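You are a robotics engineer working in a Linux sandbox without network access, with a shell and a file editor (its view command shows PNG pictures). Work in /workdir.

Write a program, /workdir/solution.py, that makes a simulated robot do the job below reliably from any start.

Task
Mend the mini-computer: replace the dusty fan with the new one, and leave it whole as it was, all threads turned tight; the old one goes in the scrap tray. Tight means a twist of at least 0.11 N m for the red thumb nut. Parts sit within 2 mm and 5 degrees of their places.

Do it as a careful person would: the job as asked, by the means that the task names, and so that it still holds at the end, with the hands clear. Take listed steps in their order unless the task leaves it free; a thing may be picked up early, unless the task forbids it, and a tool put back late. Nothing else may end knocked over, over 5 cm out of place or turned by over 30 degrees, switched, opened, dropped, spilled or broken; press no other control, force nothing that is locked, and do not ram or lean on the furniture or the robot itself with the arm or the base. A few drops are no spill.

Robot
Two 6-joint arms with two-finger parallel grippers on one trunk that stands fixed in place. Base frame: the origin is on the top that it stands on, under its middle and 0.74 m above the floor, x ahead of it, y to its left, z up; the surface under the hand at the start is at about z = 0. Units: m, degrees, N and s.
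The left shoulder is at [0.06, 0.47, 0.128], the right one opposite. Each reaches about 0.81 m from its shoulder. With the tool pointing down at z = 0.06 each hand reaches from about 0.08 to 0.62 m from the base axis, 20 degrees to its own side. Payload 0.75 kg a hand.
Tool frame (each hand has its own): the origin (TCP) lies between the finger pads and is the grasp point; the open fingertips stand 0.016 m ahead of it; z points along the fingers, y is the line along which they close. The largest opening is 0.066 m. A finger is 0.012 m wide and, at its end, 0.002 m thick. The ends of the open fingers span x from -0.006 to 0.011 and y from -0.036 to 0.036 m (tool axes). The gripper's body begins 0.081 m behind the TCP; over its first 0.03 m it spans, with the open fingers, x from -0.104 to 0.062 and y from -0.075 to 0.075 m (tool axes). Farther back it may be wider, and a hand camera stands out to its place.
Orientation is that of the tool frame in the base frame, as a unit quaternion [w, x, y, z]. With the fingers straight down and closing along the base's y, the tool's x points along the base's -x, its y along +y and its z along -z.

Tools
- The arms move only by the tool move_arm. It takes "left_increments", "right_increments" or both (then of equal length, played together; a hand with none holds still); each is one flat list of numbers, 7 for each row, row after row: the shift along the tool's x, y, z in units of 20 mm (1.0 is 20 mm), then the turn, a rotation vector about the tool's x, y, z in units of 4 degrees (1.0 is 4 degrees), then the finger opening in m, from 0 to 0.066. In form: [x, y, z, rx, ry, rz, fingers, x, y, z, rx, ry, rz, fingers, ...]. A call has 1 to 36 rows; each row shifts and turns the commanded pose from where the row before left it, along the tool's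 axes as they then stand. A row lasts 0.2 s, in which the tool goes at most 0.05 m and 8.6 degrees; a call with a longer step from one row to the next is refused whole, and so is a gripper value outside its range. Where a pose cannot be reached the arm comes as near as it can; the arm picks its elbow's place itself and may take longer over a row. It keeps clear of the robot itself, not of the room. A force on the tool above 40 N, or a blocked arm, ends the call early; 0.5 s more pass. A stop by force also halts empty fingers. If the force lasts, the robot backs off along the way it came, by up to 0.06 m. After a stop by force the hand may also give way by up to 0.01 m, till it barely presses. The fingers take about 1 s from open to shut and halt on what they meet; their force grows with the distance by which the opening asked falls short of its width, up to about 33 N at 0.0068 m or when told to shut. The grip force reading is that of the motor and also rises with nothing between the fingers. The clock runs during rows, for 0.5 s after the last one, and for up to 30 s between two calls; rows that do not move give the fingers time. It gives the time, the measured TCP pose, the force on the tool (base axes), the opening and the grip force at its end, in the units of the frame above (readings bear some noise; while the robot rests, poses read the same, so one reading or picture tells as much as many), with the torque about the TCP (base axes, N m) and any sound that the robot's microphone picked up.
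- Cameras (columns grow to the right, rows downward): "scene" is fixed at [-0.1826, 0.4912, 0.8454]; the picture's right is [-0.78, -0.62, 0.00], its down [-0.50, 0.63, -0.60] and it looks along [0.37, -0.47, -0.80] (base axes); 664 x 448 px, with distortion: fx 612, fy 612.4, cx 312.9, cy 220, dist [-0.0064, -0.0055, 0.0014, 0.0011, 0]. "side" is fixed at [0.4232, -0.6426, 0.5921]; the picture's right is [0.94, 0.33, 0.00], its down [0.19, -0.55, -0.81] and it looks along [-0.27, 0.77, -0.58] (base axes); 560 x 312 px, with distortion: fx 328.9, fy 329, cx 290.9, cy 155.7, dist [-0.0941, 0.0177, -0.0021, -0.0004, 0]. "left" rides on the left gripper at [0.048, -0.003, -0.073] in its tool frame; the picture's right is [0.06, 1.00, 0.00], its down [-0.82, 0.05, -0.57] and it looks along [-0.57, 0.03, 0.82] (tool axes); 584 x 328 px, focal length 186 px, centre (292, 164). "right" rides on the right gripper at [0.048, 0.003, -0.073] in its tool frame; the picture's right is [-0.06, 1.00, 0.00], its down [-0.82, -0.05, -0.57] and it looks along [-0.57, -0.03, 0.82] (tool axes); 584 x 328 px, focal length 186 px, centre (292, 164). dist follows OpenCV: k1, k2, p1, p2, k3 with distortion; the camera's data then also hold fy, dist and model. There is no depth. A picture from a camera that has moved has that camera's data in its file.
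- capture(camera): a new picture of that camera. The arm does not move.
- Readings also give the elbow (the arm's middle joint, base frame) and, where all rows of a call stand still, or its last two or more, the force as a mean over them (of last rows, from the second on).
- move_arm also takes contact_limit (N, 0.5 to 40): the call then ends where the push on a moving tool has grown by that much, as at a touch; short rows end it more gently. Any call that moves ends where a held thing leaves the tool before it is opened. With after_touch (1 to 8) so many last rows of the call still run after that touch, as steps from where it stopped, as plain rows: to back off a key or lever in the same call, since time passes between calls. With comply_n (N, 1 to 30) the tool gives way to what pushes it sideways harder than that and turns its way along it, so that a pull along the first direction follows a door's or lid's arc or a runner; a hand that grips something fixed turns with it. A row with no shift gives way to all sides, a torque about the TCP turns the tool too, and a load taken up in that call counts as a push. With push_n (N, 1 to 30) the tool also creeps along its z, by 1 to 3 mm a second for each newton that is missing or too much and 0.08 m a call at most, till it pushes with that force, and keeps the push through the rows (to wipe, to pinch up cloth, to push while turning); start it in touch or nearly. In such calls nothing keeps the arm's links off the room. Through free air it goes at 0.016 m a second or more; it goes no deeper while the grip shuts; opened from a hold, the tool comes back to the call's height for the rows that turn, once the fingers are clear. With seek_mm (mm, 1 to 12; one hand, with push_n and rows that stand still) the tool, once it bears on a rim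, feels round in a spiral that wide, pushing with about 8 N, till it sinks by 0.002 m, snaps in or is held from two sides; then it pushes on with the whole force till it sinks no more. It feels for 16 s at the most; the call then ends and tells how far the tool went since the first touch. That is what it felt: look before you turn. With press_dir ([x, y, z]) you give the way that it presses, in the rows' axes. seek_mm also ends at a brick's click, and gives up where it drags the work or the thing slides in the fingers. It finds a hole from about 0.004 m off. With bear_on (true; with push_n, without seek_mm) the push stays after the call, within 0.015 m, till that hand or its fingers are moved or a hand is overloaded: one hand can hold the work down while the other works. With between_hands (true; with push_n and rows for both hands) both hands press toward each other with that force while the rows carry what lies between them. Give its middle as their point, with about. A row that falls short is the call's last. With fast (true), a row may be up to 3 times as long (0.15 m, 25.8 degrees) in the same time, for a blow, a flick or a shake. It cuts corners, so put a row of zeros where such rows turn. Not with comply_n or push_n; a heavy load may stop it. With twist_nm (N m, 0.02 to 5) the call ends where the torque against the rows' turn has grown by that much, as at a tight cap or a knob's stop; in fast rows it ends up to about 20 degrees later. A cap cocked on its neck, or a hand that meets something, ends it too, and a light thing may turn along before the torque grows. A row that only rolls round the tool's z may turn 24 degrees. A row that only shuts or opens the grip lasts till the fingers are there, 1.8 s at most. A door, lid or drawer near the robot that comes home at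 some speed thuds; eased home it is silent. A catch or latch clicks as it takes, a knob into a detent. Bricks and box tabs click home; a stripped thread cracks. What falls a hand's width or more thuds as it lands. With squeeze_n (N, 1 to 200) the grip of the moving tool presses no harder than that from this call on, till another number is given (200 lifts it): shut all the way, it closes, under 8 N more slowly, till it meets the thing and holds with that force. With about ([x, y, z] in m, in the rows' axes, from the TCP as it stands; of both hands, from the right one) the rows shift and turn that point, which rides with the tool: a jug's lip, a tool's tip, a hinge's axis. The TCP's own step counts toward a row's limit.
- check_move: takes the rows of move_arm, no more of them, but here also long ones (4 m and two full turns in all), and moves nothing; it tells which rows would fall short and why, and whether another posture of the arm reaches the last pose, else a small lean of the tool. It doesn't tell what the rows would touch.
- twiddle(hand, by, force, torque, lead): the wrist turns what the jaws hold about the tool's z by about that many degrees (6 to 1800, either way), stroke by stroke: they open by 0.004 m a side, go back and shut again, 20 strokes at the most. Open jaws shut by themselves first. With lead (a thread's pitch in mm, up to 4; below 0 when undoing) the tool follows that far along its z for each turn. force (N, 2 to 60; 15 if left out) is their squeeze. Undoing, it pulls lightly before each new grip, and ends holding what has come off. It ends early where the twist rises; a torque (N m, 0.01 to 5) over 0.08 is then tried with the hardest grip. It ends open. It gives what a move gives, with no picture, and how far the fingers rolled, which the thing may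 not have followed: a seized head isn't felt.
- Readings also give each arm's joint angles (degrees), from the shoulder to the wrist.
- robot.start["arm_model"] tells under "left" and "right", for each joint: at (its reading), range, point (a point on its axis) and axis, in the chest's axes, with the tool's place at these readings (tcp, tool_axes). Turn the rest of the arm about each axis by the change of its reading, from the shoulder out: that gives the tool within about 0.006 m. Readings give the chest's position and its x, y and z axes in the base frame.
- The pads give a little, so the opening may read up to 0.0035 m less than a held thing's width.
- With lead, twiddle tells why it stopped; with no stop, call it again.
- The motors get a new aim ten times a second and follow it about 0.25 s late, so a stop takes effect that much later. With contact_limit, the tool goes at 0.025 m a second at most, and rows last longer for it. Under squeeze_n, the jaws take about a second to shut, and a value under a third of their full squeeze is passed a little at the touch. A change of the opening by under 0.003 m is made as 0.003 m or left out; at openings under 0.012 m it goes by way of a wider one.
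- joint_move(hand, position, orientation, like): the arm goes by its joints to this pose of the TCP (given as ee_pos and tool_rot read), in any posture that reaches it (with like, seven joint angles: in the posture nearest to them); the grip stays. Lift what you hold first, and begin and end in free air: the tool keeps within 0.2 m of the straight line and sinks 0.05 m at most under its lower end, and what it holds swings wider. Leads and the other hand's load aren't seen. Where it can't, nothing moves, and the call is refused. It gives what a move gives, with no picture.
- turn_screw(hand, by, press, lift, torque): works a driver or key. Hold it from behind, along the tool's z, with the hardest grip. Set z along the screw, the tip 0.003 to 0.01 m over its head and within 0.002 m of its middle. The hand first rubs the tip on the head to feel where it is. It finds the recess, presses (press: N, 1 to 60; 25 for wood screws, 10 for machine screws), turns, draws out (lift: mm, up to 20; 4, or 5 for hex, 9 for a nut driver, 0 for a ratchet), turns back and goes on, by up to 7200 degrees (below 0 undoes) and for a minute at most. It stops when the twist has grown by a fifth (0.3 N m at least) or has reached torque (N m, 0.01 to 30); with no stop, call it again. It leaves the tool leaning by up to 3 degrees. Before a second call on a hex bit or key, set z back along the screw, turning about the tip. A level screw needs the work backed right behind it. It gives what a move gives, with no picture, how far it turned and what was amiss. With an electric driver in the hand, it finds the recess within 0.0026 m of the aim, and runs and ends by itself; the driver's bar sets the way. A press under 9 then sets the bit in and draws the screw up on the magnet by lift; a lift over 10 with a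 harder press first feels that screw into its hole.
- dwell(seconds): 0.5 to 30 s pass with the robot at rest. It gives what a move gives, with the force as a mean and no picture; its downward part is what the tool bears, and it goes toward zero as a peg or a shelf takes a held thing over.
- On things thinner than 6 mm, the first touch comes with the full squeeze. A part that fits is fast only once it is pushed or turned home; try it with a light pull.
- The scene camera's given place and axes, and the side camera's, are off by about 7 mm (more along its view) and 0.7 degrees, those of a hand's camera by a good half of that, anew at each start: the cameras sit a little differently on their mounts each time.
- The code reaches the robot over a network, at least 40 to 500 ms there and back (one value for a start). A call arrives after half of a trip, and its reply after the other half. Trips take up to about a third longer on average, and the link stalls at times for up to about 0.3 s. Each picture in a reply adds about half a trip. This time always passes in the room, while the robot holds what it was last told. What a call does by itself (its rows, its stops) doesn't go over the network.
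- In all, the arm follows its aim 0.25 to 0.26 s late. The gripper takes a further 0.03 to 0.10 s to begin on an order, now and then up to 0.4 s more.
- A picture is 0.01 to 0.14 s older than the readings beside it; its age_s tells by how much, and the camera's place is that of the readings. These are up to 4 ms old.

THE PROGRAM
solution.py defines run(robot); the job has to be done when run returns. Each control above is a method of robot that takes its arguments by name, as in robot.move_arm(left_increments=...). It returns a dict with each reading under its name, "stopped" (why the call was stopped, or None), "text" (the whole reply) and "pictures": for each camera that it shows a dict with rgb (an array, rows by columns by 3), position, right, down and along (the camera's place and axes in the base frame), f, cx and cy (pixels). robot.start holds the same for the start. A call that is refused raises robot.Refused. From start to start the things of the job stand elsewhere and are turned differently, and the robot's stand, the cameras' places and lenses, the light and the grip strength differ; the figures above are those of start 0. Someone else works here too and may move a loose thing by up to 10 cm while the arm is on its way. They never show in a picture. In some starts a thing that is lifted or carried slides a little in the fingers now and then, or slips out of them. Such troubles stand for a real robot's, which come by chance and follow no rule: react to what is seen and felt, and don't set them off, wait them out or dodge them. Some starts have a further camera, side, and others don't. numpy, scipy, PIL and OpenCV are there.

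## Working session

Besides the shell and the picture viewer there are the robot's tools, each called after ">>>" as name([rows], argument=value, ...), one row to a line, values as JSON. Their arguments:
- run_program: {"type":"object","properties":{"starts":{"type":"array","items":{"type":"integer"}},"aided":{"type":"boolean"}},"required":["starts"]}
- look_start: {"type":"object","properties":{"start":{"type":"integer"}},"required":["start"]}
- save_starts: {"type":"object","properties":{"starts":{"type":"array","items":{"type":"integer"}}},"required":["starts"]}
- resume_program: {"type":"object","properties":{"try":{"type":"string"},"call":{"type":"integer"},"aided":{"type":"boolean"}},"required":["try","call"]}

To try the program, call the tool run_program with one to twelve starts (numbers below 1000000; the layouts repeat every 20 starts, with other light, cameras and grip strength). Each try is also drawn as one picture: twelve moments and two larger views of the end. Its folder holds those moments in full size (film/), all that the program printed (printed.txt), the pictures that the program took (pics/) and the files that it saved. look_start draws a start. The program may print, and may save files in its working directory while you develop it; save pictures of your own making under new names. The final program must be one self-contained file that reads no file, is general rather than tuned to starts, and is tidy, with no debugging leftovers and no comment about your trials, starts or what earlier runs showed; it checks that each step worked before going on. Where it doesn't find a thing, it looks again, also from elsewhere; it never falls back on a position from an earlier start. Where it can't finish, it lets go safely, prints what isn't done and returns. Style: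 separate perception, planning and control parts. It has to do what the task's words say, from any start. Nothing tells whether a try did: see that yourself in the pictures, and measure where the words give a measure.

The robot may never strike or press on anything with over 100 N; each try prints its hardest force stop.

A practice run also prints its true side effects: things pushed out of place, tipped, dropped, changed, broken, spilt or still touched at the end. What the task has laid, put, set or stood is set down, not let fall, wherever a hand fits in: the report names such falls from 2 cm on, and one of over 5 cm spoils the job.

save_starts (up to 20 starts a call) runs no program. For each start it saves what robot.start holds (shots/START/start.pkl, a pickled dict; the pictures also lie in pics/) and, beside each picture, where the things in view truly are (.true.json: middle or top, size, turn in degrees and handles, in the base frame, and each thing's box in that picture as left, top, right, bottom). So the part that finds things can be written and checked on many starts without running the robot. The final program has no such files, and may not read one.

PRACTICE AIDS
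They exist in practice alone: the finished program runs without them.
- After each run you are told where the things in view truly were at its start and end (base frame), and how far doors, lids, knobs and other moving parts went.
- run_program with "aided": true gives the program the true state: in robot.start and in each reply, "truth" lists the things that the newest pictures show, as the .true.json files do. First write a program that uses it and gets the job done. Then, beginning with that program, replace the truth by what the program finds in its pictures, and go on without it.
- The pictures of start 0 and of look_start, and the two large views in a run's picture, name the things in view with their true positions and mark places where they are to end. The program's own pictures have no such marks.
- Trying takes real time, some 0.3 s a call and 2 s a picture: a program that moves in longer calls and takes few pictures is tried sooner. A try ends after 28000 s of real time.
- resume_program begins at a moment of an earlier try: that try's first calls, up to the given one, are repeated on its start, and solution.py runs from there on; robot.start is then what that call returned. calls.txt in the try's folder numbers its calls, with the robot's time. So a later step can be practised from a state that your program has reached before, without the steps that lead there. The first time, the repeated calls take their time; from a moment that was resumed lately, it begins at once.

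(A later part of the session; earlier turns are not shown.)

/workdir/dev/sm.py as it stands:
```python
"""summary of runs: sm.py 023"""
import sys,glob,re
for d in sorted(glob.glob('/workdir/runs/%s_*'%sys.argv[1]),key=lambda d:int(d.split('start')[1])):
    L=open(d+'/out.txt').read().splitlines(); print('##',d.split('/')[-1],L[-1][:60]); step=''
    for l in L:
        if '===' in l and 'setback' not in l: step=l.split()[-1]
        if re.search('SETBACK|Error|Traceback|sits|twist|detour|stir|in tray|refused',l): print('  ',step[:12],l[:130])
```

```bash
cd /workdir && python3 dev/sm.py 024; grep -n "=== fit_new_fan" runs/024_start15/out.txt; awk '/=== fit_new_fan/{f=1} f' runs/024_start15/out.txt | cut -c1-190 | head -50
```

```text
## 024_start5 492 860 end; real 874.37
   scrap_old_fa 148 270 in tray <1.3 2.6 4.5 y90.0 t0.4,-0.2>
   fit_new_fan 190 352 sits new fan <-0.2 0.2 -0.3 y0.0 t-0.1,0.2>
   put_lid_on 214 389 SETBACK the right arm stopped short: stopped in row 5 (right hand): the held thing left the tool; the commanded pose is no
   put_lid_on 256 465 stir 1.00 [195.05 -68.69  71.03] lean 0.90
   put_lid_on 258 474 stir 2.00 [194.83 -67.36  67.85] lean 0.93
   put_lid_on 263 480 sits lid <-0.4 0.4 0.9 y0.0 t-0.2,-0.3>
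   put_nut_on 304 575 sits thumb nut <0.4 -0.2 -0.7 y0.0 t0.1,-0.2>
   tighten_nut 366 686 SETBACK the computer has moved
   tighten_nut 392 724 SETBACK the right arm stopped short: stopped in row 7 (right hand): the held thing left the tool; the commanded pose is no
   tighten_nut 418 759 SETBACK the right arm stopped short: stopped in row 6 (right hand): the held thing left the tool; the commanded pose is no
   tighten_nut 448 798 SETBACK the computer has moved
   tighten_nut 488 849 twist 0.18 idle 0.01
## 024_start7 161 277 end; real 312.57
   scrap_old_fa 144 255 in tray <-4.9 1.1 3.4 y-90.3 t0.0,0.7>
   fit_new_fan 145 258 detour <315.0 -415.0 0.0 y0.0 t0.0,0.0>
   fit_new_fan 147 261 SETBACK the right arm stopped short: stopped in row 6 (right hand): the arm was blocked (upper arm on something outside); 
   fit_new_fan 152 268 SETBACK the right arm stopped short: stopped in row 6 (right hand): the arm was blocked; the commanded pose is now the mea
   fit_new_fan 155 271 SETBACK the right arm stopped short: stopped in row 4 (right hand): the arm was blocked (upper arm on something outside); 
   fit_new_fan 158 274 SETBACK the right arm stopped short: stopped in row 4 (right hand): the arm was blocked (upper arm on something outside); 
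   fit_new_fan 161 277 SETBACK the right arm stopped short: stopped in row 4 (right hand): the arm was blocked (upper arm on something outside); 
## 024_start8 421 767 end; real 790.77
   scrap_old_fa 169 306 in tray <3.4 3.5 5.5 y-89.7 t0.1,-0.0>
   fit_new_fan 220 397 sits new fan <-0.6 0.5 0.3 y0.2 t-0.0,0.6>
   put_lid_on 235 421 SETBACK the right arm cannot reach there
   put_lid_on 285 514 sits lid <-0.0 0.2 0.9 y0.2 t-0.1,0.4>
   put_nut_on 332 614 sits thumb nut <0.2 -0.4 -1.0 y0.0 t-0.4,-0.9>
   tighten_nut 416 754 twist 0.20 idle 0.01
## 024_start10 435 844 end; real 829.50
   scrap_old_fa 190 360 in tray <3.7 0.8 2.1 y-90.5 t-0.1,-0.6>
   fit_new_fan 245 468 sits new fan <-0.4 -0.3 -0.4 y-0.2 t0.4,0.5>
   put_lid_on 289 565 sits lid <-0.4 0.7 0.1 y-0.0 t-0.0,-0.1>
   put_nut_on 334 668 sits thumb nut <0.1 -0.5 -0.1 y0.0 t-1.4,-1.1>
   tighten_nut 412 807 twist 0.13 idle 0.03
   tighten_nut 431 832 twist 0.20 idle 0.03
## 024_start12 363 620 end; real 650.32
   scrap_old_fa 152 264 in tray <3.3 0.1 4.4 y-90.2 t-0.1,-0.4>
   fit_new_fan 199 337 sits new fan <-0.2 -0.3 0.1 y0.0 t0.2,0.3>
   put_lid_on 241 411 sits lid <-0.1 -0.2 0.5 y-0.0 t-0.1,-0.4>
   put_nut_on 280 488 sits thumb nut <0.0 -0.0 0.1 y-0.0 t-0.3,-0.5>
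   tighten_nut 359 609 twist 0.18 idle 0.00
## 024_start13 499 910 end; real 906.65
   take_nut_off 6 8 detour <255.0 255.0 0.0 y0.0 t0.0,0.0>
   take_lid_off 108 195 detour <255.0 220.0 0.0 y0.0 t0.0,0.0>
   scrap_old_fa 124 223 detour <265.0 225.0 0.0 y0.0 t0.0,0.0>
   scrap_old_fa 158 278 in tray <4.9 1.6 3.8 y-89.8 t-0.0,-0.4>
   fit_new_fan 160 285 detour <270.0 -140.0 0.0 y0.0 t0.0,0.0>
   fit_new_fan 216 388 sits new fan <-0.9 1.8 1.1 y-1.3 t2.9,7.5>
   fit_new_fan 216 388 SETBACK the new fan does not sit properly
   fit_new_fan 299 540 sits new fan <0.6 0.1 0.2 y-0.1 t-0.0,1.4>
   put_lid_on 300 542 detour <255.0 -165.0 0.0 y0.0 t0.0,0.0>
   put_lid_on 303 550 detour <250.0 235.0 0.0 y0.0 t0.0,0.0>
   put_lid_on 313 568 detour <255.0 220.0 0.0 y0.0 t0.0,0.0>
   put_lid_on 328 593 detour <265.0 225.0 0.0 y0.0 t0.0,0.0>
   put_lid_on 330 598 SETBACK the left arm stopped short: stopped in row 8 (left hand): the held thing left the tool; the commanded pose is now 
   put_lid_on 353 635 detour <275.0 230.0 0.0 y0.0 t0.0,0.0>
   put_lid_on 375 678 sits lid <0.0 -0.1 0.4 y-0.2 t-0.2,-0.3>
   put_nut_on 375 678 detour <260.0 170.0 0.0 y0.0 t0.0,0.0>
   put_nut_on 377 687 detour <285.0 -220.0 0.0 y0.0 t0.0,0.0>
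   put_nut_on 419 771 sits thumb nut <-0.6 0.2 0.1 y-0.0 t0.6,-0.4>
   tighten_nut 494 897 twist 0.23 idle -0.00
## 024_start14 395 710 end; real 732.38
   scrap_old_fa 182 332 in tray <0.4 2.9 3.1 y-90.0 t0.0,-0.6>
   fit_new_fan 232 424 sits new fan <-0.7 -0.3 0.2 y0.0 t0.9,0.3>
   put_lid_on 279 506 sits lid <-0.3 0.2 0.6 y0.1 t-0.0,-0.1>
   put_nut_on 319 581 sits thumb nut <0.8 0.1 -1.7 y0.0 t-0.5,-0.9>
   tighten_nut 391 701 twist 0.19 idle -0.00
## 024_start15 261 443 end; real 446.15
   take_nut_off 72 133 detour <320.0 -185.0 0.0 y0.0 t0.0,0.0>
   take_lid_off 88 167 detour <310.0 -155.0 0.0 y0.0 t0.0,0.0>
   scrap_old_fa 123 227 detour <255.0 185.0 0.0 y0.0 t0.0,0.0>
   scrap_old_fa 154 276 in tray <2.9 2.8 4.9 y-89.9 t0.3,0.2>
   fit_new_fan 175 311 SETBACK the right arm stopped short: stopped in row 4 (right hand): the force on the tool passed its limit at 43 N (the re
   fit_new_fan 196 343 SETBACK the right arm stopped short: stopped in row 4 (right hand): the force on the tool passed its limit at 46 N (the re
   fit_new_fan 216 374 SETBACK the right arm stopped short: stopped in row 4 (right hand): the force on the tool passed its limit at 53 N (the re
   fit_new_fan 237 406 SETBACK the right arm stopped short: stopped in row 4 (right hand): the force on the tool passed its limit at 49 N (the re
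   fit_new_fan 261 443 SETBACK the right arm stopped short: stopped in row 3 (right hand): the force on the tool passed its limit at 48 N (the re
## 024_start16 385 653 end; real 661.80
   scrap_old_fa 160 271 in tray <1.2 3.5 4.0 y-89.9 t-0.1,0.1>
   fit_new_fan 209 353 sits new fan <0.1 0.5 -0.1 y0.1 t0.2,0.3>
   put_lid_on 264 440 sits lid <-0.2 -0.0 0.0 y0.1 t0.1,-0.2>
   put_nut_on 308 527 sits thumb nut <2.2 -0.3 -2.8 y-0.0 t0.0,-0.5>
   tighten_nut 381 642 twist 0.16 idle 0.04
## 024_start17 522 909 end; real 896.90
   scrap_old_fa 145 255 in tray <3.7 0.5 3.4 y-89.7 t-0.2,-0.6>
   fit_new_fan 195 352 sits new fan <-0.9 1.1 0.5 y1.0 t3.9,5.0>
   fit_new_fan 195 352 SETBACK the new fan does not sit properly
   fit_new_fan 277 486 sits new fan <0.8 -1.1 -2.7 y-0.6 t-5.6,4.0>
   fit_new_fan 277 486 SETBACK the new fan does not sit properly
   fit_new_fan 354 626 sits new fan <-0.6 -0.1 0.7 y-0.1 t0.1,-0.8>
   put_lid_on 403 708 sits lid <0.3 0.0 0.3 y0.2 t-0.2,0.0>
   put_nut_on 445 784 sits thumb nut <-0.4 -0.3 0.4 y-0.0 t-0.2,-0.2>
   tighten_nut 518 900 twist 0.17 idle 0.01
## 024_start18 385 716 end; real 735.02
   scrap_old_fa 159 293 in tray <0.1 3.2 3.9 y-90.3 t0.3,0.0>
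   fit_new_fan 209 384 sits new fan <-0.5 0.3 0.1 y0.1 t-1.1,-0.2>
   put_lid_on 254 469 sits lid <1.0 0.2 0.4 y-0.2 t-0.3,-0.2>
   put_nut_on 299 561 sits thumb nut <-0.1 -0.3 -0.3 y0.0 t-0.1,0.1>
   tighten_nut 381 706 twist 0.23 idle 0.02
## 024_start19 393 749 end; real 784.64
   scrap_old_fa 117 223 detour <175.0 -240.0 0.0 y0.0 t0.0,0.0>
   scrap_old_fa 157 294 in tray <2.5 2.0 4.2 y-90.5 t-0.1,-0.4>
   fit_new_fan 207 406 sits new fan <-0.3 -0.7 0.4 y0.1 t0.5,-0.7>
   put_lid_on 252 486 sits lid <0.1 -0.2 -0.0 y-0.1 t-0.3,-0.2>
   put_nut_on 295 578 sits thumb nut <-0.6 0.0 0.7 y0.0 t0.5,-1.5>
   tighten_nut 374 719 twist 0.14 idle 0.04
   tighten_nut 389 737 twist 0.22 idle 0.04
129:154 276 === fit_new_fan
154 276 === fit_new_fan
154 276 hand for new fan [-90.    24.42] [34.5 34.2]
155 279 l go 1 [265.25 304.38 102.  ] err [ 0.36  0.97  0.42 -0.22 -0.22  0.19] cj [-0.18 -1.7  -0.7   0.19  0.05 -0.11]
156 281 l go 1 [324.01 417.2  200.  ] err [-0.82 -0.01  1.94  0.1  -0.23 -0.16] cj [-0.03 -0.13 -0.77  0.04  0.25 -0.11]
157 285 r go 1 [246.13 -25.58 103.  ] err [-1.58 -1.13 -0.52  0.11 -0.25  0.28] cj [ 0.4  -0.43  0.11 -0.08 -0.65 -0.33]
158 285 see computer 0.94 148 <237.1 -35.0 -0.5 y-89.3 t0.0,0.2> v30
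159 288 r go 1 [237.24 -19.09  68.  ] err [-0.17  0.22 -1.89 -0.27  0.08 -0.54] cj [ 0.43 -0.09  0.26 -0.14 -0.66  0.22]
160 288 see computer 0.96 134 <237.2 -35.7 -0.5 y-89.4 t0.2,-0.0> v31
161 290 r go 1 [236.89 -20.33  58.  ] err [ 0.45 -0.34  1.04 -0.02  0.1   0.07] cj [ 0.3  -0.16  0.16 -0.05 -0.44  0.02]
162 290 see computer 0.93 123 <237.1 -36.4 -0.3 y-89.4 t0.2,0.1> v32
165 296 r go 2 [236.52 -20.76 102.  ] err [-1.94 -1.   -1.06  0.43 -0.49  0.03] cj [ 0.02 -2.51 -0.26  0.15 -0.49 -0.28]
167 300 r go 2 [ 213.21 -253.56  130.61] err [ 2.22  3.56 -0.69 -0.74  0.67  0.11] cj [-0.06 -1.16  0.21 -0.09 -0.42 -0.4 ]
168 300 see new fan 0.93 128 <205.9 -265.2 8.8 y74.6 t-0.7,5.0> v33
169 303 r go 1 [ 211.99 -264.4    78.52] err [ 0.46 -0.38 -2.29 -0.06  0.23  0.14] cj [-0.34  0.23  0.34  0.27 -0.72 -0.43]
170 303 see new fan 0.93 126 <206.3 -264.9 8.6 y74.4 t-1.3,4.6> v34
171 306 r go 1 [ 209.88 -263.91   53.44] err [ 0.81 -0.26 -0.14 -0.19  0.04 -0.49] cj [ 0.17  0.39  0.2  -0.17 -0.59 -0.03]
172 306 see new fan 0.87 118 <206.1 -265.1 8.5 y74.3 t-1.1,4.6> v35
174 310 t: 309.9 | right joints allow a turn about the tool's z of: [200.0, -150.0] | stops so far: 1, the hardest at 43 N | stopped in row 4 (right hand): the force on the tool passed its l
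175 311 SETBACK the right arm stopped short: stopped in row 4 (right hand): the force on the tool passed its limit at 43 N (the readings are from after the stop); the commanded pose is now t
175 311 === setback175
177 315 r go 1 [ 208.23 -264.75  130.  ] err [ 0.25  0.14  1.07 -0.27  0.37 -0.15] cj [ 0.03 -1.3  -0.73 -0.01  0.14 -0.07]
177 315 hand for new fan [-90.    21.87] [34.42 34.33]
179 319 r go 2 [237.   -20.92 103.  ] err [-1.38 -3.63  1.69  1.   -0.4  -0.19] cj [ 0.02 -0.35 -0.87 -0.02  0.37  0.12]
180 319 see computer 0.95 135 <237.0 -36.6 -0.4 y-89.4 t-0.0,-0.1> v36
181 322 r go 1 [236.64 -20.56  68.  ] err [ 0.52 -0.06  2.34 -0.53 -0.15 -0.02] cj [ 0.05 -0.43  0.19 -0.06 -0.6   0.27]
182 322 see computer 0.96 131 <237.0 -36.7 0.1 y-89.4 t0.1,0.1> v37
183 324 r go 1 [237.02 -20.93  58.  ] err [ 0.52 -0.36 -0.56 -0.57 -0.02  0.02] cj [ 0.04  0.06 -0.3  -0.26  0.05  0.35]
184 324 see computer 0.96 129 <237.0 -37.1 -0.1 y-89.4 t0.2,0.1> v38
186 328 r go 2 [236.52 -20.89 102.  ] err [-1.8  -2.12 -2.6   0.94 -0.05 -0.21] cj [ 0.03 -2.37 -0.63  0.27 -0.04 -0.33]
188 332 r go 2 [ 207.72 -264.73  128.46] err [ 1.8   2.48 -1.09 -0.67  0.33 -0.1 ] cj [-0.   -1.29 -0.03 -0.26 -0.12  0.37]
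189 332 see new fan 0.95 128 <206.3 -266.2 8.4 y74.5 t-0.9,4.0> v39
190 335 r go 1 [ 211.19 -265.05   78.17] err [-1.85  1.1  -0.57  0.13  0.38  0.05] cj [-0.01  0.17  0.    0.18 -0.12 -0.08]
191 335 see new fan 0.90 122 <206.4 -265.5 8.5 y74.3 t-1.0,4.6> v40
192 338 r go 1 [ 210.   -264.65   53.38] err [ 0.22  0.21  0.33 -0.02  0.05  0.12] cj [ 0.04  0.21 -0.12  0.2   0.01 -0.23]
193 338 see new fan 0.85 115 <206.3 -265.3 8.7 y74.5 t-1.2,4.6> v41
195 342 t: 342.1 | right joints allow a turn about the tool's z of: [200.0, -150.0] | stops so far: 2, the hardest at 46 N | stopped in row 4 (right hand): the force on the tool passed its l
196 343 SETBACK the right arm stopped short: stopped in row 4 (right hand): the force on the tool passed its limit at 46 N (the readings are from after the stop); the commanded pose is now t
196 343 === setback196
198 347 r go 1 [ 208.97 -263.88  130.  ] err [ 0.81 -0.82 -0.58 -0.34  0.24  0.37] cj [-0.24 -1.27 -0.77  0.17  0.23 -0.25]
198 347 hand for new fan [-90.    21.96] [34.42 34.33]
200 352 r go 2 [236.86 -21.44 103.  ] err [-1.01 -2.04  0.41  0.77 -0.88 -0.21] cj [ 0.04 -0.47 -0.69 -0.01  0.02 -0.03]
201 352 see computer 0.94 134 <237.1 -37.6 -0.3 y-89.5 t-0.2,-0.0> v42
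202 354 r go 1 [236.99 -20.99  68.  ] err [-0.5  -0.25  1.05 -0.29 -0.01 -0.17] cj [ 0.16 -0.36  0.33 -0.13 -0.6   0.27]
203 354 see computer 0.96 132 <237.3 -37.0 0.4 y-89.3 t0.1,0.0> v43
204 356 r go 1 [237.17 -21.19  58.  ] err [ 0.2  -0.37 -0.07 -0.39  0.    0.11] cj [ 0.18 -0.16  0.02 -0.28 -0.11  0.24]
205 356 see computer 0.96 131 <237.4 -37.1 -0.1 y-89.3 t0.2,-0.3> v44
207 360 r go 2 [236.49 -21.29 102.  ] err [ 1.39 -2.63  0.11  0.83 -0.65  0.1 ] cj [ 0.04 -2.4  -1.01  0.07  0.27  0.05]
208 363 r go 1 [ 207.86 -264.87  128.67] err [-0.09  0.04 -5.31 -0.81  0.49 -0.51] cj [ 0.07 -1.6   0.2  -0.01 -0.    0.31]
209 363 see new fan 0.90 122 <205.7 -265.9 8.1 y74.1 t-1.3,4.0> v45
210 366 r go 1 [ 210.52 -264.4    77.95] err [ 0.23  1.01 -0.83  0.01 -0.09  0.07] cj [ 0.25  0.06  0.15 -0.21 -0.35  0.22]
```

```bash
cd /workdir && awk '/=== tighten_nut/{f=1} f' runs/024_start5/out.txt | cut -c1-170 | grep -v "^[0-9]* [0-9]* [rl] go" | head -120
```

```text
306 577 === tighten_nut
308 582 wring -0.04 0.04 36.30
309 583 wring 0.01 0.18 36.30
310 584 wring -0.00 0.16 36.30
311 584 wring -0.02 0.11 36.30
312 585 wring -0.01 0.28 36.30
313 586 wring 0.01 0.39 36.30
314 587 wring -0.00 0.22 36.30
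315 588 wring 0.01 0.27 36.30
317 589 see lid 1.00 146 <202.5 -74.3 27.2 y-54.2 t0.1,-0.1> v71
317 589 nut 1.00 <40.0 -0.2 53.6 y-0.0 t-0.1,0.0>
320 594 shut 19.10 18.70 [ 226.43 -106.29   75.51]
321 598 stroke to 159.73 19.10
324 603 see lid 0.99 142 <202.4 -75.2 27.0 y-54.5 t-0.0,-0.2> v72
324 603 nut 0.99 <40.0 -0.1 53.0 y-0.0 t-0.0,-0.0>
332 616 shut 18.60 19.30 [ 226.5  -107.11   74.1 ]
333 620 stroke to 160.46 18.60
336 625 see lid 0.99 138 <202.5 -75.3 27.0 y-54.7 t0.1,-0.1> v73
336 625 nut 1.00 <40.0 -0.1 52.4 y-0.0 t-0.0,-0.0>
338 628 shut 18.90 18.70 [ 224.54 -109.09   73.22]
339 634 stroke to 159.78 18.90
342 639 see lid 0.96 131 <202.5 -76.5 26.8 y-55.6 t0.0,-0.2> v74
342 639 nut 0.99 <40.0 -0.1 51.7 y-0.0 t-0.1,-0.0>
350 650 shut 19.10 18.40 [ 224.71 -109.31   72.53]
351 654 stroke to 160.16 19.00
354 659 see lid 1.00 140 <201.4 -77.1 27.1 y-56.1 t-0.0,0.1> v75
354 659 nut 1.00 <40.0 -0.1 51.1 y0.0 t0.0,-0.0>
356 663 shut 18.60 18.80 [ 224.25 -109.95   72.93]
357 668 stroke to 160.21 18.60
360 672 see lid 1.00 140 <201.6 -77.7 27.0 y-56.6 t0.0,-0.0> v76
360 672 nut 1.00 <40.0 -0.2 50.5 y0.0 t-0.1,-0.1>
362 675 shut 18.90 19.10 [ 224.43 -110.36   72.55]
363 681 stroke to 159.91 13.30
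366 686 see lid 1.00 149 <202.1 -81.8 26.7 y-59.7 t0.0,-0.0> v77
366 686 nut 1.00 <39.9 -0.1 50.3 y-0.0 t-0.1,0.0>
366 686 SETBACK the computer has moved
366 686 === setback366
372 700 see lid 1.00 190 <199.9 -77.2 27.0 y-58.7 t-0.1,-0.1> v78
374 702 see lid 0.98 188 <199.0 -77.6 27.1 y-58.4 t-0.0,0.1> v79
377 706 wring 0.05 0.94 66.00
378 707 wring 0.04 0.52 66.00
379 708 wring 0.01 0.84 66.00
380 709 wring -0.01 0.70 66.00
381 710 wring 0.01 0.73 66.00
382 710 wring -0.00 0.64 66.00
383 712 wring -0.00 0.72 66.00
384 712 wring -0.01 0.37 66.00
387 716 see lid 0.98 138 <199.9 -77.7 26.9 y-58.7 t0.0,-0.1> v80
387 716 nut 1.00 <40.0 -0.2 49.9 y0.0 t-0.0,-0.0>
390 720 shut 19.00 19.20 [ 220.22 -111.88   71.59]
391 724 t: 723.6 | right joints allow a turn about the tool's z of: [200.0, -150.0] | stopped in row 7 (right hand): the held thing left the tool; the commanded pose is n
392 724 SETBACK the right arm stopped short: stopped in row 7 (right hand): the held thing left the tool; the commanded pose is now the measured one
392 724 === setback392
398 735 see lid 1.00 186 <199.7 -67.8 27.2 y-56.3 t-0.0,-0.0> v81
400 737 see lid 1.00 191 <199.0 -68.2 26.9 y-56.0 t-0.1,0.0> v82
403 741 wring -0.00 0.67 66.00
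404 742 wring 0.00 0.32 66.00
405 743 wring 0.02 0.54 66.00
406 744 wring 0.03 0.35 66.00
407 745 wring 0.00 0.59 66.00
408 746 wring 0.05 0.35 66.00
409 746 wring 0.01 0.26 66.00
410 748 wring -0.01 0.26 66.00
413 751 see lid 1.00 144 <199.6 -68.1 27.0 y-56.3 t0.0,0.1> v83
413 751 nut 1.00 <40.0 -0.2 49.9 y-0.0 t-0.0,-0.0>
416 756 shut 18.70 19.80 [ 222.02 -100.89   72.44]
417 758 t: 758.2 | right joints allow a turn about the tool's z of: [210.0, -130.0] | stopped in row 6 (right hand): the held thing left the tool; the commanded pose is n
418 759 SETBACK the right arm stopped short: stopped in row 6 (right hand): the held thing left the tool; the commanded pose is now the measured one
418 759 === setback418
424 770 see lid 1.00 192 <198.1 -59.4 27.4 y-54.5 t0.1,0.0> v84
426 772 see lid 0.98 183 <197.6 -60.4 26.6 y-54.1 t-0.1,0.0> v85
429 776 wring 0.02 0.43 66.00
430 777 wring 0.04 0.21 66.00
431 778 wring 0.02 0.40 66.00
432 778 wring 0.00 0.16 66.00
433 779 wring 0.03 0.31 66.00
434 780 wring 0.00 0.41 66.00
435 781 wring 0.02 0.34 66.00
436 782 wring 0.06 0.45 66.00
439 786 see lid 0.99 139 <198.0 -60.2 27.1 y-54.3 t0.1,-0.0> v86
439 786 nut 1.00 <40.0 -0.2 49.9 y0.0 t-0.1,-0.0>
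443 792 shut 18.70 19.40 [221.63 -92.42  71.56]
444 794 t: 794.0 | right joints allow a turn about the tool's z of: [280.0, -70.0] | stopped in row 4 (right hand): the torque grew by the amount asked; the commanded pos
445 795 stroke to -105.01 15.20
448 798 see lid 0.99 146 <197.0 -60.7 26.9 y-55.7 t-0.1,-0.0> v87
448 798 nut 1.00 <40.0 -0.0 50.2 y-0.0 t0.0,-0.1>
448 798 SETBACK the computer has moved
448 798 === setback448
454 812 see lid 0.99 196 <196.3 -60.2 27.0 y-55.7 t0.1,0.1> v88
456 814 see lid 0.99 187 <196.3 -60.6 27.0 y-55.2 t-0.1,-0.0> v89
459 818 wring 0.01 0.40 66.00
460 819 wring 0.00 0.35 66.00
461 820 wring 0.00 0.43 66.00
462 820 wring 0.01 0.37 66.00
463 821 wring 0.02 0.27 66.00
464 822 wring 0.01 0.41 66.00
465 823 wring -0.03 0.26 66.00
466 824 wring 0.02 0.38 66.00
469 827 see lid 0.99 151 <196.5 -60.5 26.9 y-55.4 t-0.0,0.1> v90
469 827 nut 1.00 <40.0 -0.2 50.0 y-0.0 t-0.0,0.0>
472 832 shut 18.90 19.10 [219.32 -93.72  71.82]
473 834 t: 833.5 | right joints allow a turn about the tool's z of: [320.0, -30.0] | stopped in row 3 (right hand): the torque grew by the amount asked; the commanded pos
474 834 stroke to -145.00 17.60
477 837 see lid 0.98 139 <196.0 -62.3 27.1 y-57.3 t0.1,0.0> v91
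477 837 nut 1.00 <40.0 -0.2 50.1 y0.0 t-0.0,-0.0>
480 841 shut 19.10 19.30 [217.21 -96.81  71.1 ]
481 842 wring 0.14 0.46 19.00
482 843 wring 0.15 0.68 18.80
483 844 wring 0.19 1.25 18.70
484 845 wring 0.15 1.04 18.90
485 846 wring 0.14 0.80 19.00
486 847 wring 0.08 0.59 18.50
487 848 wring 0.20 0.84 18.30
488 849 wring 0.00 0.84 18.10
488 849 twist 0.18 idle 0.01
488 849 === withdraw
492 860 end; real 874.37
```

```bash
cd /workdir && for d in runs/023_* runs/024_*; do echo "$d: $(grep -h ' placed ' $d/out.txt | cut -d' ' -f4- | tr '\n' ' ')"; done; cat dev/t43.py; python3 dev/t43.py 024 | tail -30
```

```text
runs/023_start10: 
runs/023_start11: <-15.4 0.1 22.7 y0.1 t-0.7,0.6> <-1.1 -0.2 26.8 y-0.1 t-0.9,2.1> <40.0 0.6 54.1 y178.5 t-0.0,0.4> 
runs/023_start5: <-15.1 -0.2 22.1 y179.9 t-0.5,-1.0> <0.6 -0.2 27.2 y-0.0 t-0.6,-1.1> <40.9 -1.3 50.6 y-80.2 t-1.0,-0.9> 
runs/023_start7: 
runs/023_start8: <-16.3 -0.2 23.3 y-180.0 t-0.0,-0.7> <0.2 0.6 26.9 y-0.0 t-0.4,-0.8> <39.7 0.7 51.0 y-39.1 t-0.3,0.0> 
runs/023_start9: <-15.1 -0.1 22.8 y-0.2 t-0.6,-2.5> <1.6 -0.2 29.7 y0.2 t-0.9,-0.1> <-0.5 0.0 26.7 y-0.3 t0.1,0.5> <40.1 -0.4 55.4 y-148.2 t-1.3,0.8> 
runs/024_start10: <-16.7 -0.6 22.3 y-0.0 t0.5,1.5> <-1.1 0.3 27.0 y-0.1 t-0.1,1.0> <40.1 0.1 55.3 y-39.4 t-1.2,-0.8> 
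runs/024_start12: <-15.5 0.8 22.4 y180.0 t-0.4,-1.2> <-0.0 0.2 27.0 y-0.1 t0.3,-1.0> <40.3 0.4 54.5 y-12.8 t-0.4,-0.7> 
runs/024_start13: <-15.9 -0.7 22.8 y-179.9 t-2.5,0.8> <-17.1 0.4 23.9 y179.9 t-0.2,0.4> <-0.2 -0.2 27.3 y-0.1 t-0.1,0.6> <40.4 -0.4 54.1 y-47.3 t0.6,-0.0> 
runs/024_start14: <-15.8 -1.1 22.2 y-0.1 t-2.0,-0.6> <-0.3 -0.5 27.2 y0.0 t-1.1,0.2> <40.1 -0.1 54.0 y-121.9 t-0.9,0.5> 
runs/024_start15: 
runs/024_start16: <-16.3 -0.2 22.2 y179.9 t0.5,-0.9> <-0.6 -0.0 27.8 y0.0 t2.1,-0.4> <40.3 0.3 54.6 y44.3 t0.2,-0.3> 
runs/024_start17: <-16.5 -0.3 23.7 y-179.9 t0.8,-0.5> <-16.5 0.1 23.2 y179.7 t0.6,-1.5> <-16.6 -0.1 21.6 y0.1 t1.6,2.7> <0.1 -0.0 27.0 y0.1 t-0.2,0.3> <40.6 -0.2 55.2 y-136.5 t0.3,0.3> 
runs/024_start18: <-15.6 -0.5 23.4 y180.0 t-0.3,-0.1> <0.7 -0.5 27.4 y-0.1 t-0.5,-1.0> <39.9 -0.3 54.6 y156.0 t0.6,-0.1> 
runs/024_start19: <-15.5 -1.0 24.2 y179.8 t-2.3,-3.3> <0.5 -0.4 27.4 y-0.0 t-0.3,-0.4> <40.2 -0.2 55.2 y-66.6 t-0.1,-1.0> 
runs/024_start5: <-15.4 0.0 22.5 y-179.9 t-0.9,-0.6> <-0.1 0.3 25.5 y-0.1 t-1.2,-0.6> <40.1 -0.6 53.6 y-80.3 t-0.3,-0.1> 
runs/024_start7: 
runs/024_start8: <-15.9 -0.5 23.8 y-179.8 t-0.6,2.1> <0.6 0.4 28.0 y0.1 t-0.2,-1.5> <40.3 -0.5 53.8 y-38.0 t-0.1,-1.1> 
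import glob,re,sys,numpy as np,collections
S=collections.defaultdict(list)
for d in sorted(sum([glob.glob('/workdir/runs/%s_*'%r) for r in sys.argv[1:]],[])):
    prev=None
    for l in open(d+'/out.txt'):
        m=re.match(r'(\d+) \d+ (see|held) (.*?) ([\d.]+) (\d+) <(\S+) (\S+) (\S+) y(\S+) t(\S+),(\S+)>',l)
        if ' shut ' in l: prev=None
        if 'left the tool' in l and 'SETBACK' in l: print(d[-11:],'SLIP',l[:70], 'last',last)
        if not m: continue
        S[m[2],m[3]].append((float(m[4]),d[-11:],m[1]))
        if m[2]=='held':
            p=np.array([float(x) for x in m.groups()[5:]]); last=m[3]
            if prev is not None:
                e=p-prev; e[3]=(e[3]+180)%360-180
                if abs(e[:3]).max()>1.5 or abs(e[3:]).max()>2: print(d[-11:],m[1],m[3],m[4],'change',e.round(1))
            elif abs(p[4:]).max()>2.5: print(d[-11:],m[1],m[3],m[4],'first',p)
            prev=p
for k,v in S.items(): v.sort(); print(k,len(v),'median %.2f 10%% %.2f'%(v[len(v)//2][0],v[len(v)//10][0]),v[:4])
024_start13 273 new fan 0.77 change [ 0.6  0.   2.8 -0.2  0.3  4.4]
024_start13 SLIP 330 598 SETBACK the left arm stopped short: stopped in row 8 (left han last lid
024_start14 319 thumb nut 0.75 change [-1.   0.   1.7  0.   0.1 -0.1]
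024_start15 77 thumb nut 1.00 change [-0.3  0.1  1.6  0.   0.  -0.1]
024_start15 112 lid 1.00 change [ 0.9  0.1  6.6 -0.1 -0.2  1.7]
024_start15 141 dusty fan 0.88 change [ 0.3  0.1  2.2  0.  -0.3  2.4]
024_start16 308 thumb nut 0.89 change [-2.1 -0.1  2.9  0.   0.   0. ]
024_start17 302 new fan 0.89 change [  0.    0.   -0.1 -89.9   0.1   0.1]
024_start17 335 new fan 0.45 change [-0.5 -0.6  1.8  0.9  1.1  1.4]
024_start17 337 new fan 0.51 change [ 0.4  0.7 -1.8 -1.  -1.8 -1.4]
024_start17 339 new fan 0.49 change [ 0.9  0.5  0.3 -0.5 -3.5  2. ]
024_start19 184 new fan 0.81 change [ -0.1   0.    0.1 -89.9   0.1   0. ]
024_start19 190 new fan 0.56 change [ 1.2 -0.4  0.2 -0.4  2.9  3.3]
/024_start5 136 dusty fan 0.93 change [ 0.3  0.1  5.6 -0.2 -0.5  3.2]
/024_start5 SLIP 214 389 SETBACK the right arm stopped short: stopped in row 5 (right h last lid
/024_start5 SLIP 392 724 SETBACK the right arm stopped short: stopped in row 7 (right h last thumb nut
/024_start5 SLIP 418 759 SETBACK the right arm stopped short: stopped in row 6 (right h last thumb nut
/024_start7 130 dusty fan 0.88 change [  0.   -0.1   0.1 -89.8   0.2   0. ]
/024_start8 114 lid 1.00 change [ 0.8  0.   4.5  0.  -0.1  1.3]
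/024_start8 205 new fan 0.44 change [-0.4 -0.  -1.   0.   0.1 -2.6]
('see', 'lid') 406 median 1.00 10% 0.98 [(0.76, '/024_start8', '234'), (0.8, '/024_start5', '226'), (0.94, '/024_start5', '87'), (0.94, '024_start13', '73')]
('see', 'new fan') 74 median 0.90 10% 0.81 [(0.69, '024_start17', '206'), (0.71, '024_start17', '286'), (0.71, '024_start17', '288'), (0.72, '024_start17', '311')]
('held', 'new fan') 62 median 0.78 10% 0.57 [(0.42, '024_start13', '202'), (0.44, '/024_start8', '205'), (0.45, '024_start17', '335'), (0.49, '024_start17', '339')]
('held', 'thumb nut') 74 median 1.00 10% 0.93 [(0.75, '024_start14', '319'), (0.87, '/024_start8', '332'), (0.88, '024_start12', '280'), (0.89, '024_start16', '308')]
('see', 'thumb nut') 42 median 1.00 10% 0.97 [(0.91, '024_start19', '85'), (0.93, '/024_start8', '94'), (0.93, '024_start17', '418'), (0.97, '/024_start5', '274')]
('held', 'lid') 66 median 0.99 10% 0.94 [(0.88, '024_start13', '357'), (0.9, '/024_start8', '111'), (0.9, '024_start15', '109'), (0.91, '/024_start8', '266')]
('see', 'computer') 190 median 0.93 10% 0.87 [(0.8, '/024_start5', '192'), (0.8, '/024_start8', '223'), (0.8, '024_start10', '167'), (0.81, '024_start16', '130')]
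('held', 'dusty fan') 48 median 0.88 10% 0.77 [(0.73, '/024_start7', '128'), (0.74, '024_start14', '167'), (0.75, '024_start16', '145'), (0.76, '024_start17', '130')]
('see', 'scrap tray') 24 median 1.00 10% 0.83 [(0.78, '024_start15', '143'), (0.81, '024_start10', '177'), (0.83, '024_start15', '141'), (0.86, '024_start10', '179')]
('see', 'dusty fan') 12 median 0.93 10% 0.86 [(0.85, '024_start12', '152'), (0.86, '024_start19', '157'), (0.89, '024_start13', '158'), (0.9, '024_start15', '154')]
```

```bash
cd /workdir && tail -32 runs/024_start7/out.txt | cut -c1-330; grep -c suits runs/024_start7/solution.py
```

```text
137 245 sink [  35.51 -241.7    28.7 ] to 10.16 lean 0.42 [-1.4, 2.0, 5.0]
138 246 sink [  36.43 -244.01   24.04] to 10.16 lean 0.00 [-0.6, -1.0, 7.2]
139 247 sink [  36.34 -244.31   23.05] to 10.16 lean 0.79 [0.7, -6.1, 13.3]
140 249 sink [  36.34 -244.31   22.85] to 10.16 lean 1.76 [0.0, -5.7, 24.4]
143 255 r go 1 [  36.36 -244.25   52.83] err [ 0.07 -0.12 -0.81  0.24 -0.04 -0.25] cj [ 0.   -1.38 -0.64 -0.04 -0.03  0.36]
144 255 see dusty fan 0.93 126 <37.1 -245.4 3.4 y24.4 t-0.7,-0.3> v28
144 255 in tray <-4.9 1.1 3.4 y-90.3 t0.0,0.7>
144 255 === fit_new_fan
144 255 hand for new fan [ 12.51 -90.  ] [33.64 34.57]
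145 258 r go 1 [  35.01 -231.9   102.  ] err [ 0.07  0.04  0.53 -0.06  0.19  0.29] cj [-0.21 -1.4  -0.74  0.17  0.13 -0.21]
145 258 detour <315.0 -415.0 0.0 y0.0 t0.0,0.0>
146 260 t: 259.8 | right joints allow a turn about the tool's z of: [10.0, -340.0] | the right upper arm leant on something, up to 37 N | hardest press of base, trunk or arm so far: 37 N | stops so far: 1 | stopped in row 6 (right hand): the arm was blocked (upper arm on something outside); the commanded pose is now the measured
147 261 SETBACK the right arm stopped short: stopped in row 6 (right hand): the arm was blocked (upper arm on something outside); the commanded pose is now the measured one
147 261 === setback147
150 265 r go 1 [  64.9  -218.24  130.  ] err [-0.54  0.46  0.48  0.14 -0.14  0.07] cj [ 0.02 -0.04 -0.8   0.03  0.09  0.  ]
150 265 hand for new fan [ 12.51 -90.  ] [33.64 34.57]
151 267 t: 266.8 | right joints allow a turn about the tool's z of: [30.0, -310.0] | the right upper arm leant on something, up to 34 N | hardest press of base, trunk or arm so far: 37 N | stops so far: 2 | stopped in row 6 (right hand): the arm was blocked; the commanded pose is now the measured one
152 268 SETBACK the right arm stopped short: stopped in row 6 (right hand): the arm was blocked; the commanded pose is now the measured one
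152 268 === setback152
153 268 hand for new fan [ 12.51 -90.  ] [33.64 34.57]
154 270 t: 270.0 | right joints allow a turn about the tool's z of: [30.0, -310.0] | the right upper arm leant on something, up to 40 N | hardest press of base, trunk or arm so far: 37 N | stops so far: 3 | stopped in row 4 (right hand): the arm was blocked (upper arm on something outside); the commanded pose is now the measured
155 271 SETBACK the right arm stopped short: stopped in row 4 (right hand): the arm was blocked (upper arm on something outside); the commanded pose is now the measured one
155 271 === setback155
156 272 hand for new fan [ 12.51 -90.  ] [33.64 34.57]
157 273 t: 273.2 | right joints allow a turn about the tool's z of: [40.0, -310.0] | the right upper arm leant on something, up to 41 N | hardest press of base, trunk or arm so far: 40 N | stops so far: 4 | stopped in row 4 (right hand): the arm was blocked (upper arm on something outside); the commanded pose is now the measured
158 274 SETBACK the right arm stopped short: stopped in row 4 (right hand): the arm was blocked (upper arm on something outside); the commanded pose is now the measured one
158 274 === setback158
159 275 hand for new fan [ 12.51 -90.  ] [33.64 34.57]
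160 276 t: 276.5 | right joints allow a turn about the tool's z of: [40.0, -300.0] | the right upper arm leant on something, up to 43 N | hardest press of base, trunk or arm so far: 42 N | stops so far: 5 | stopped in row 4 (right hand): the arm was blocked (upper arm on something outside); the commanded pose is now the measured
161 277 SETBACK the right arm stopped short: stopped in row 4 (right hand): the arm was blocked (upper arm on something outside); the commanded pose is now the measured one
161 277 === setback161
161 277 end; real 312.57
3
```

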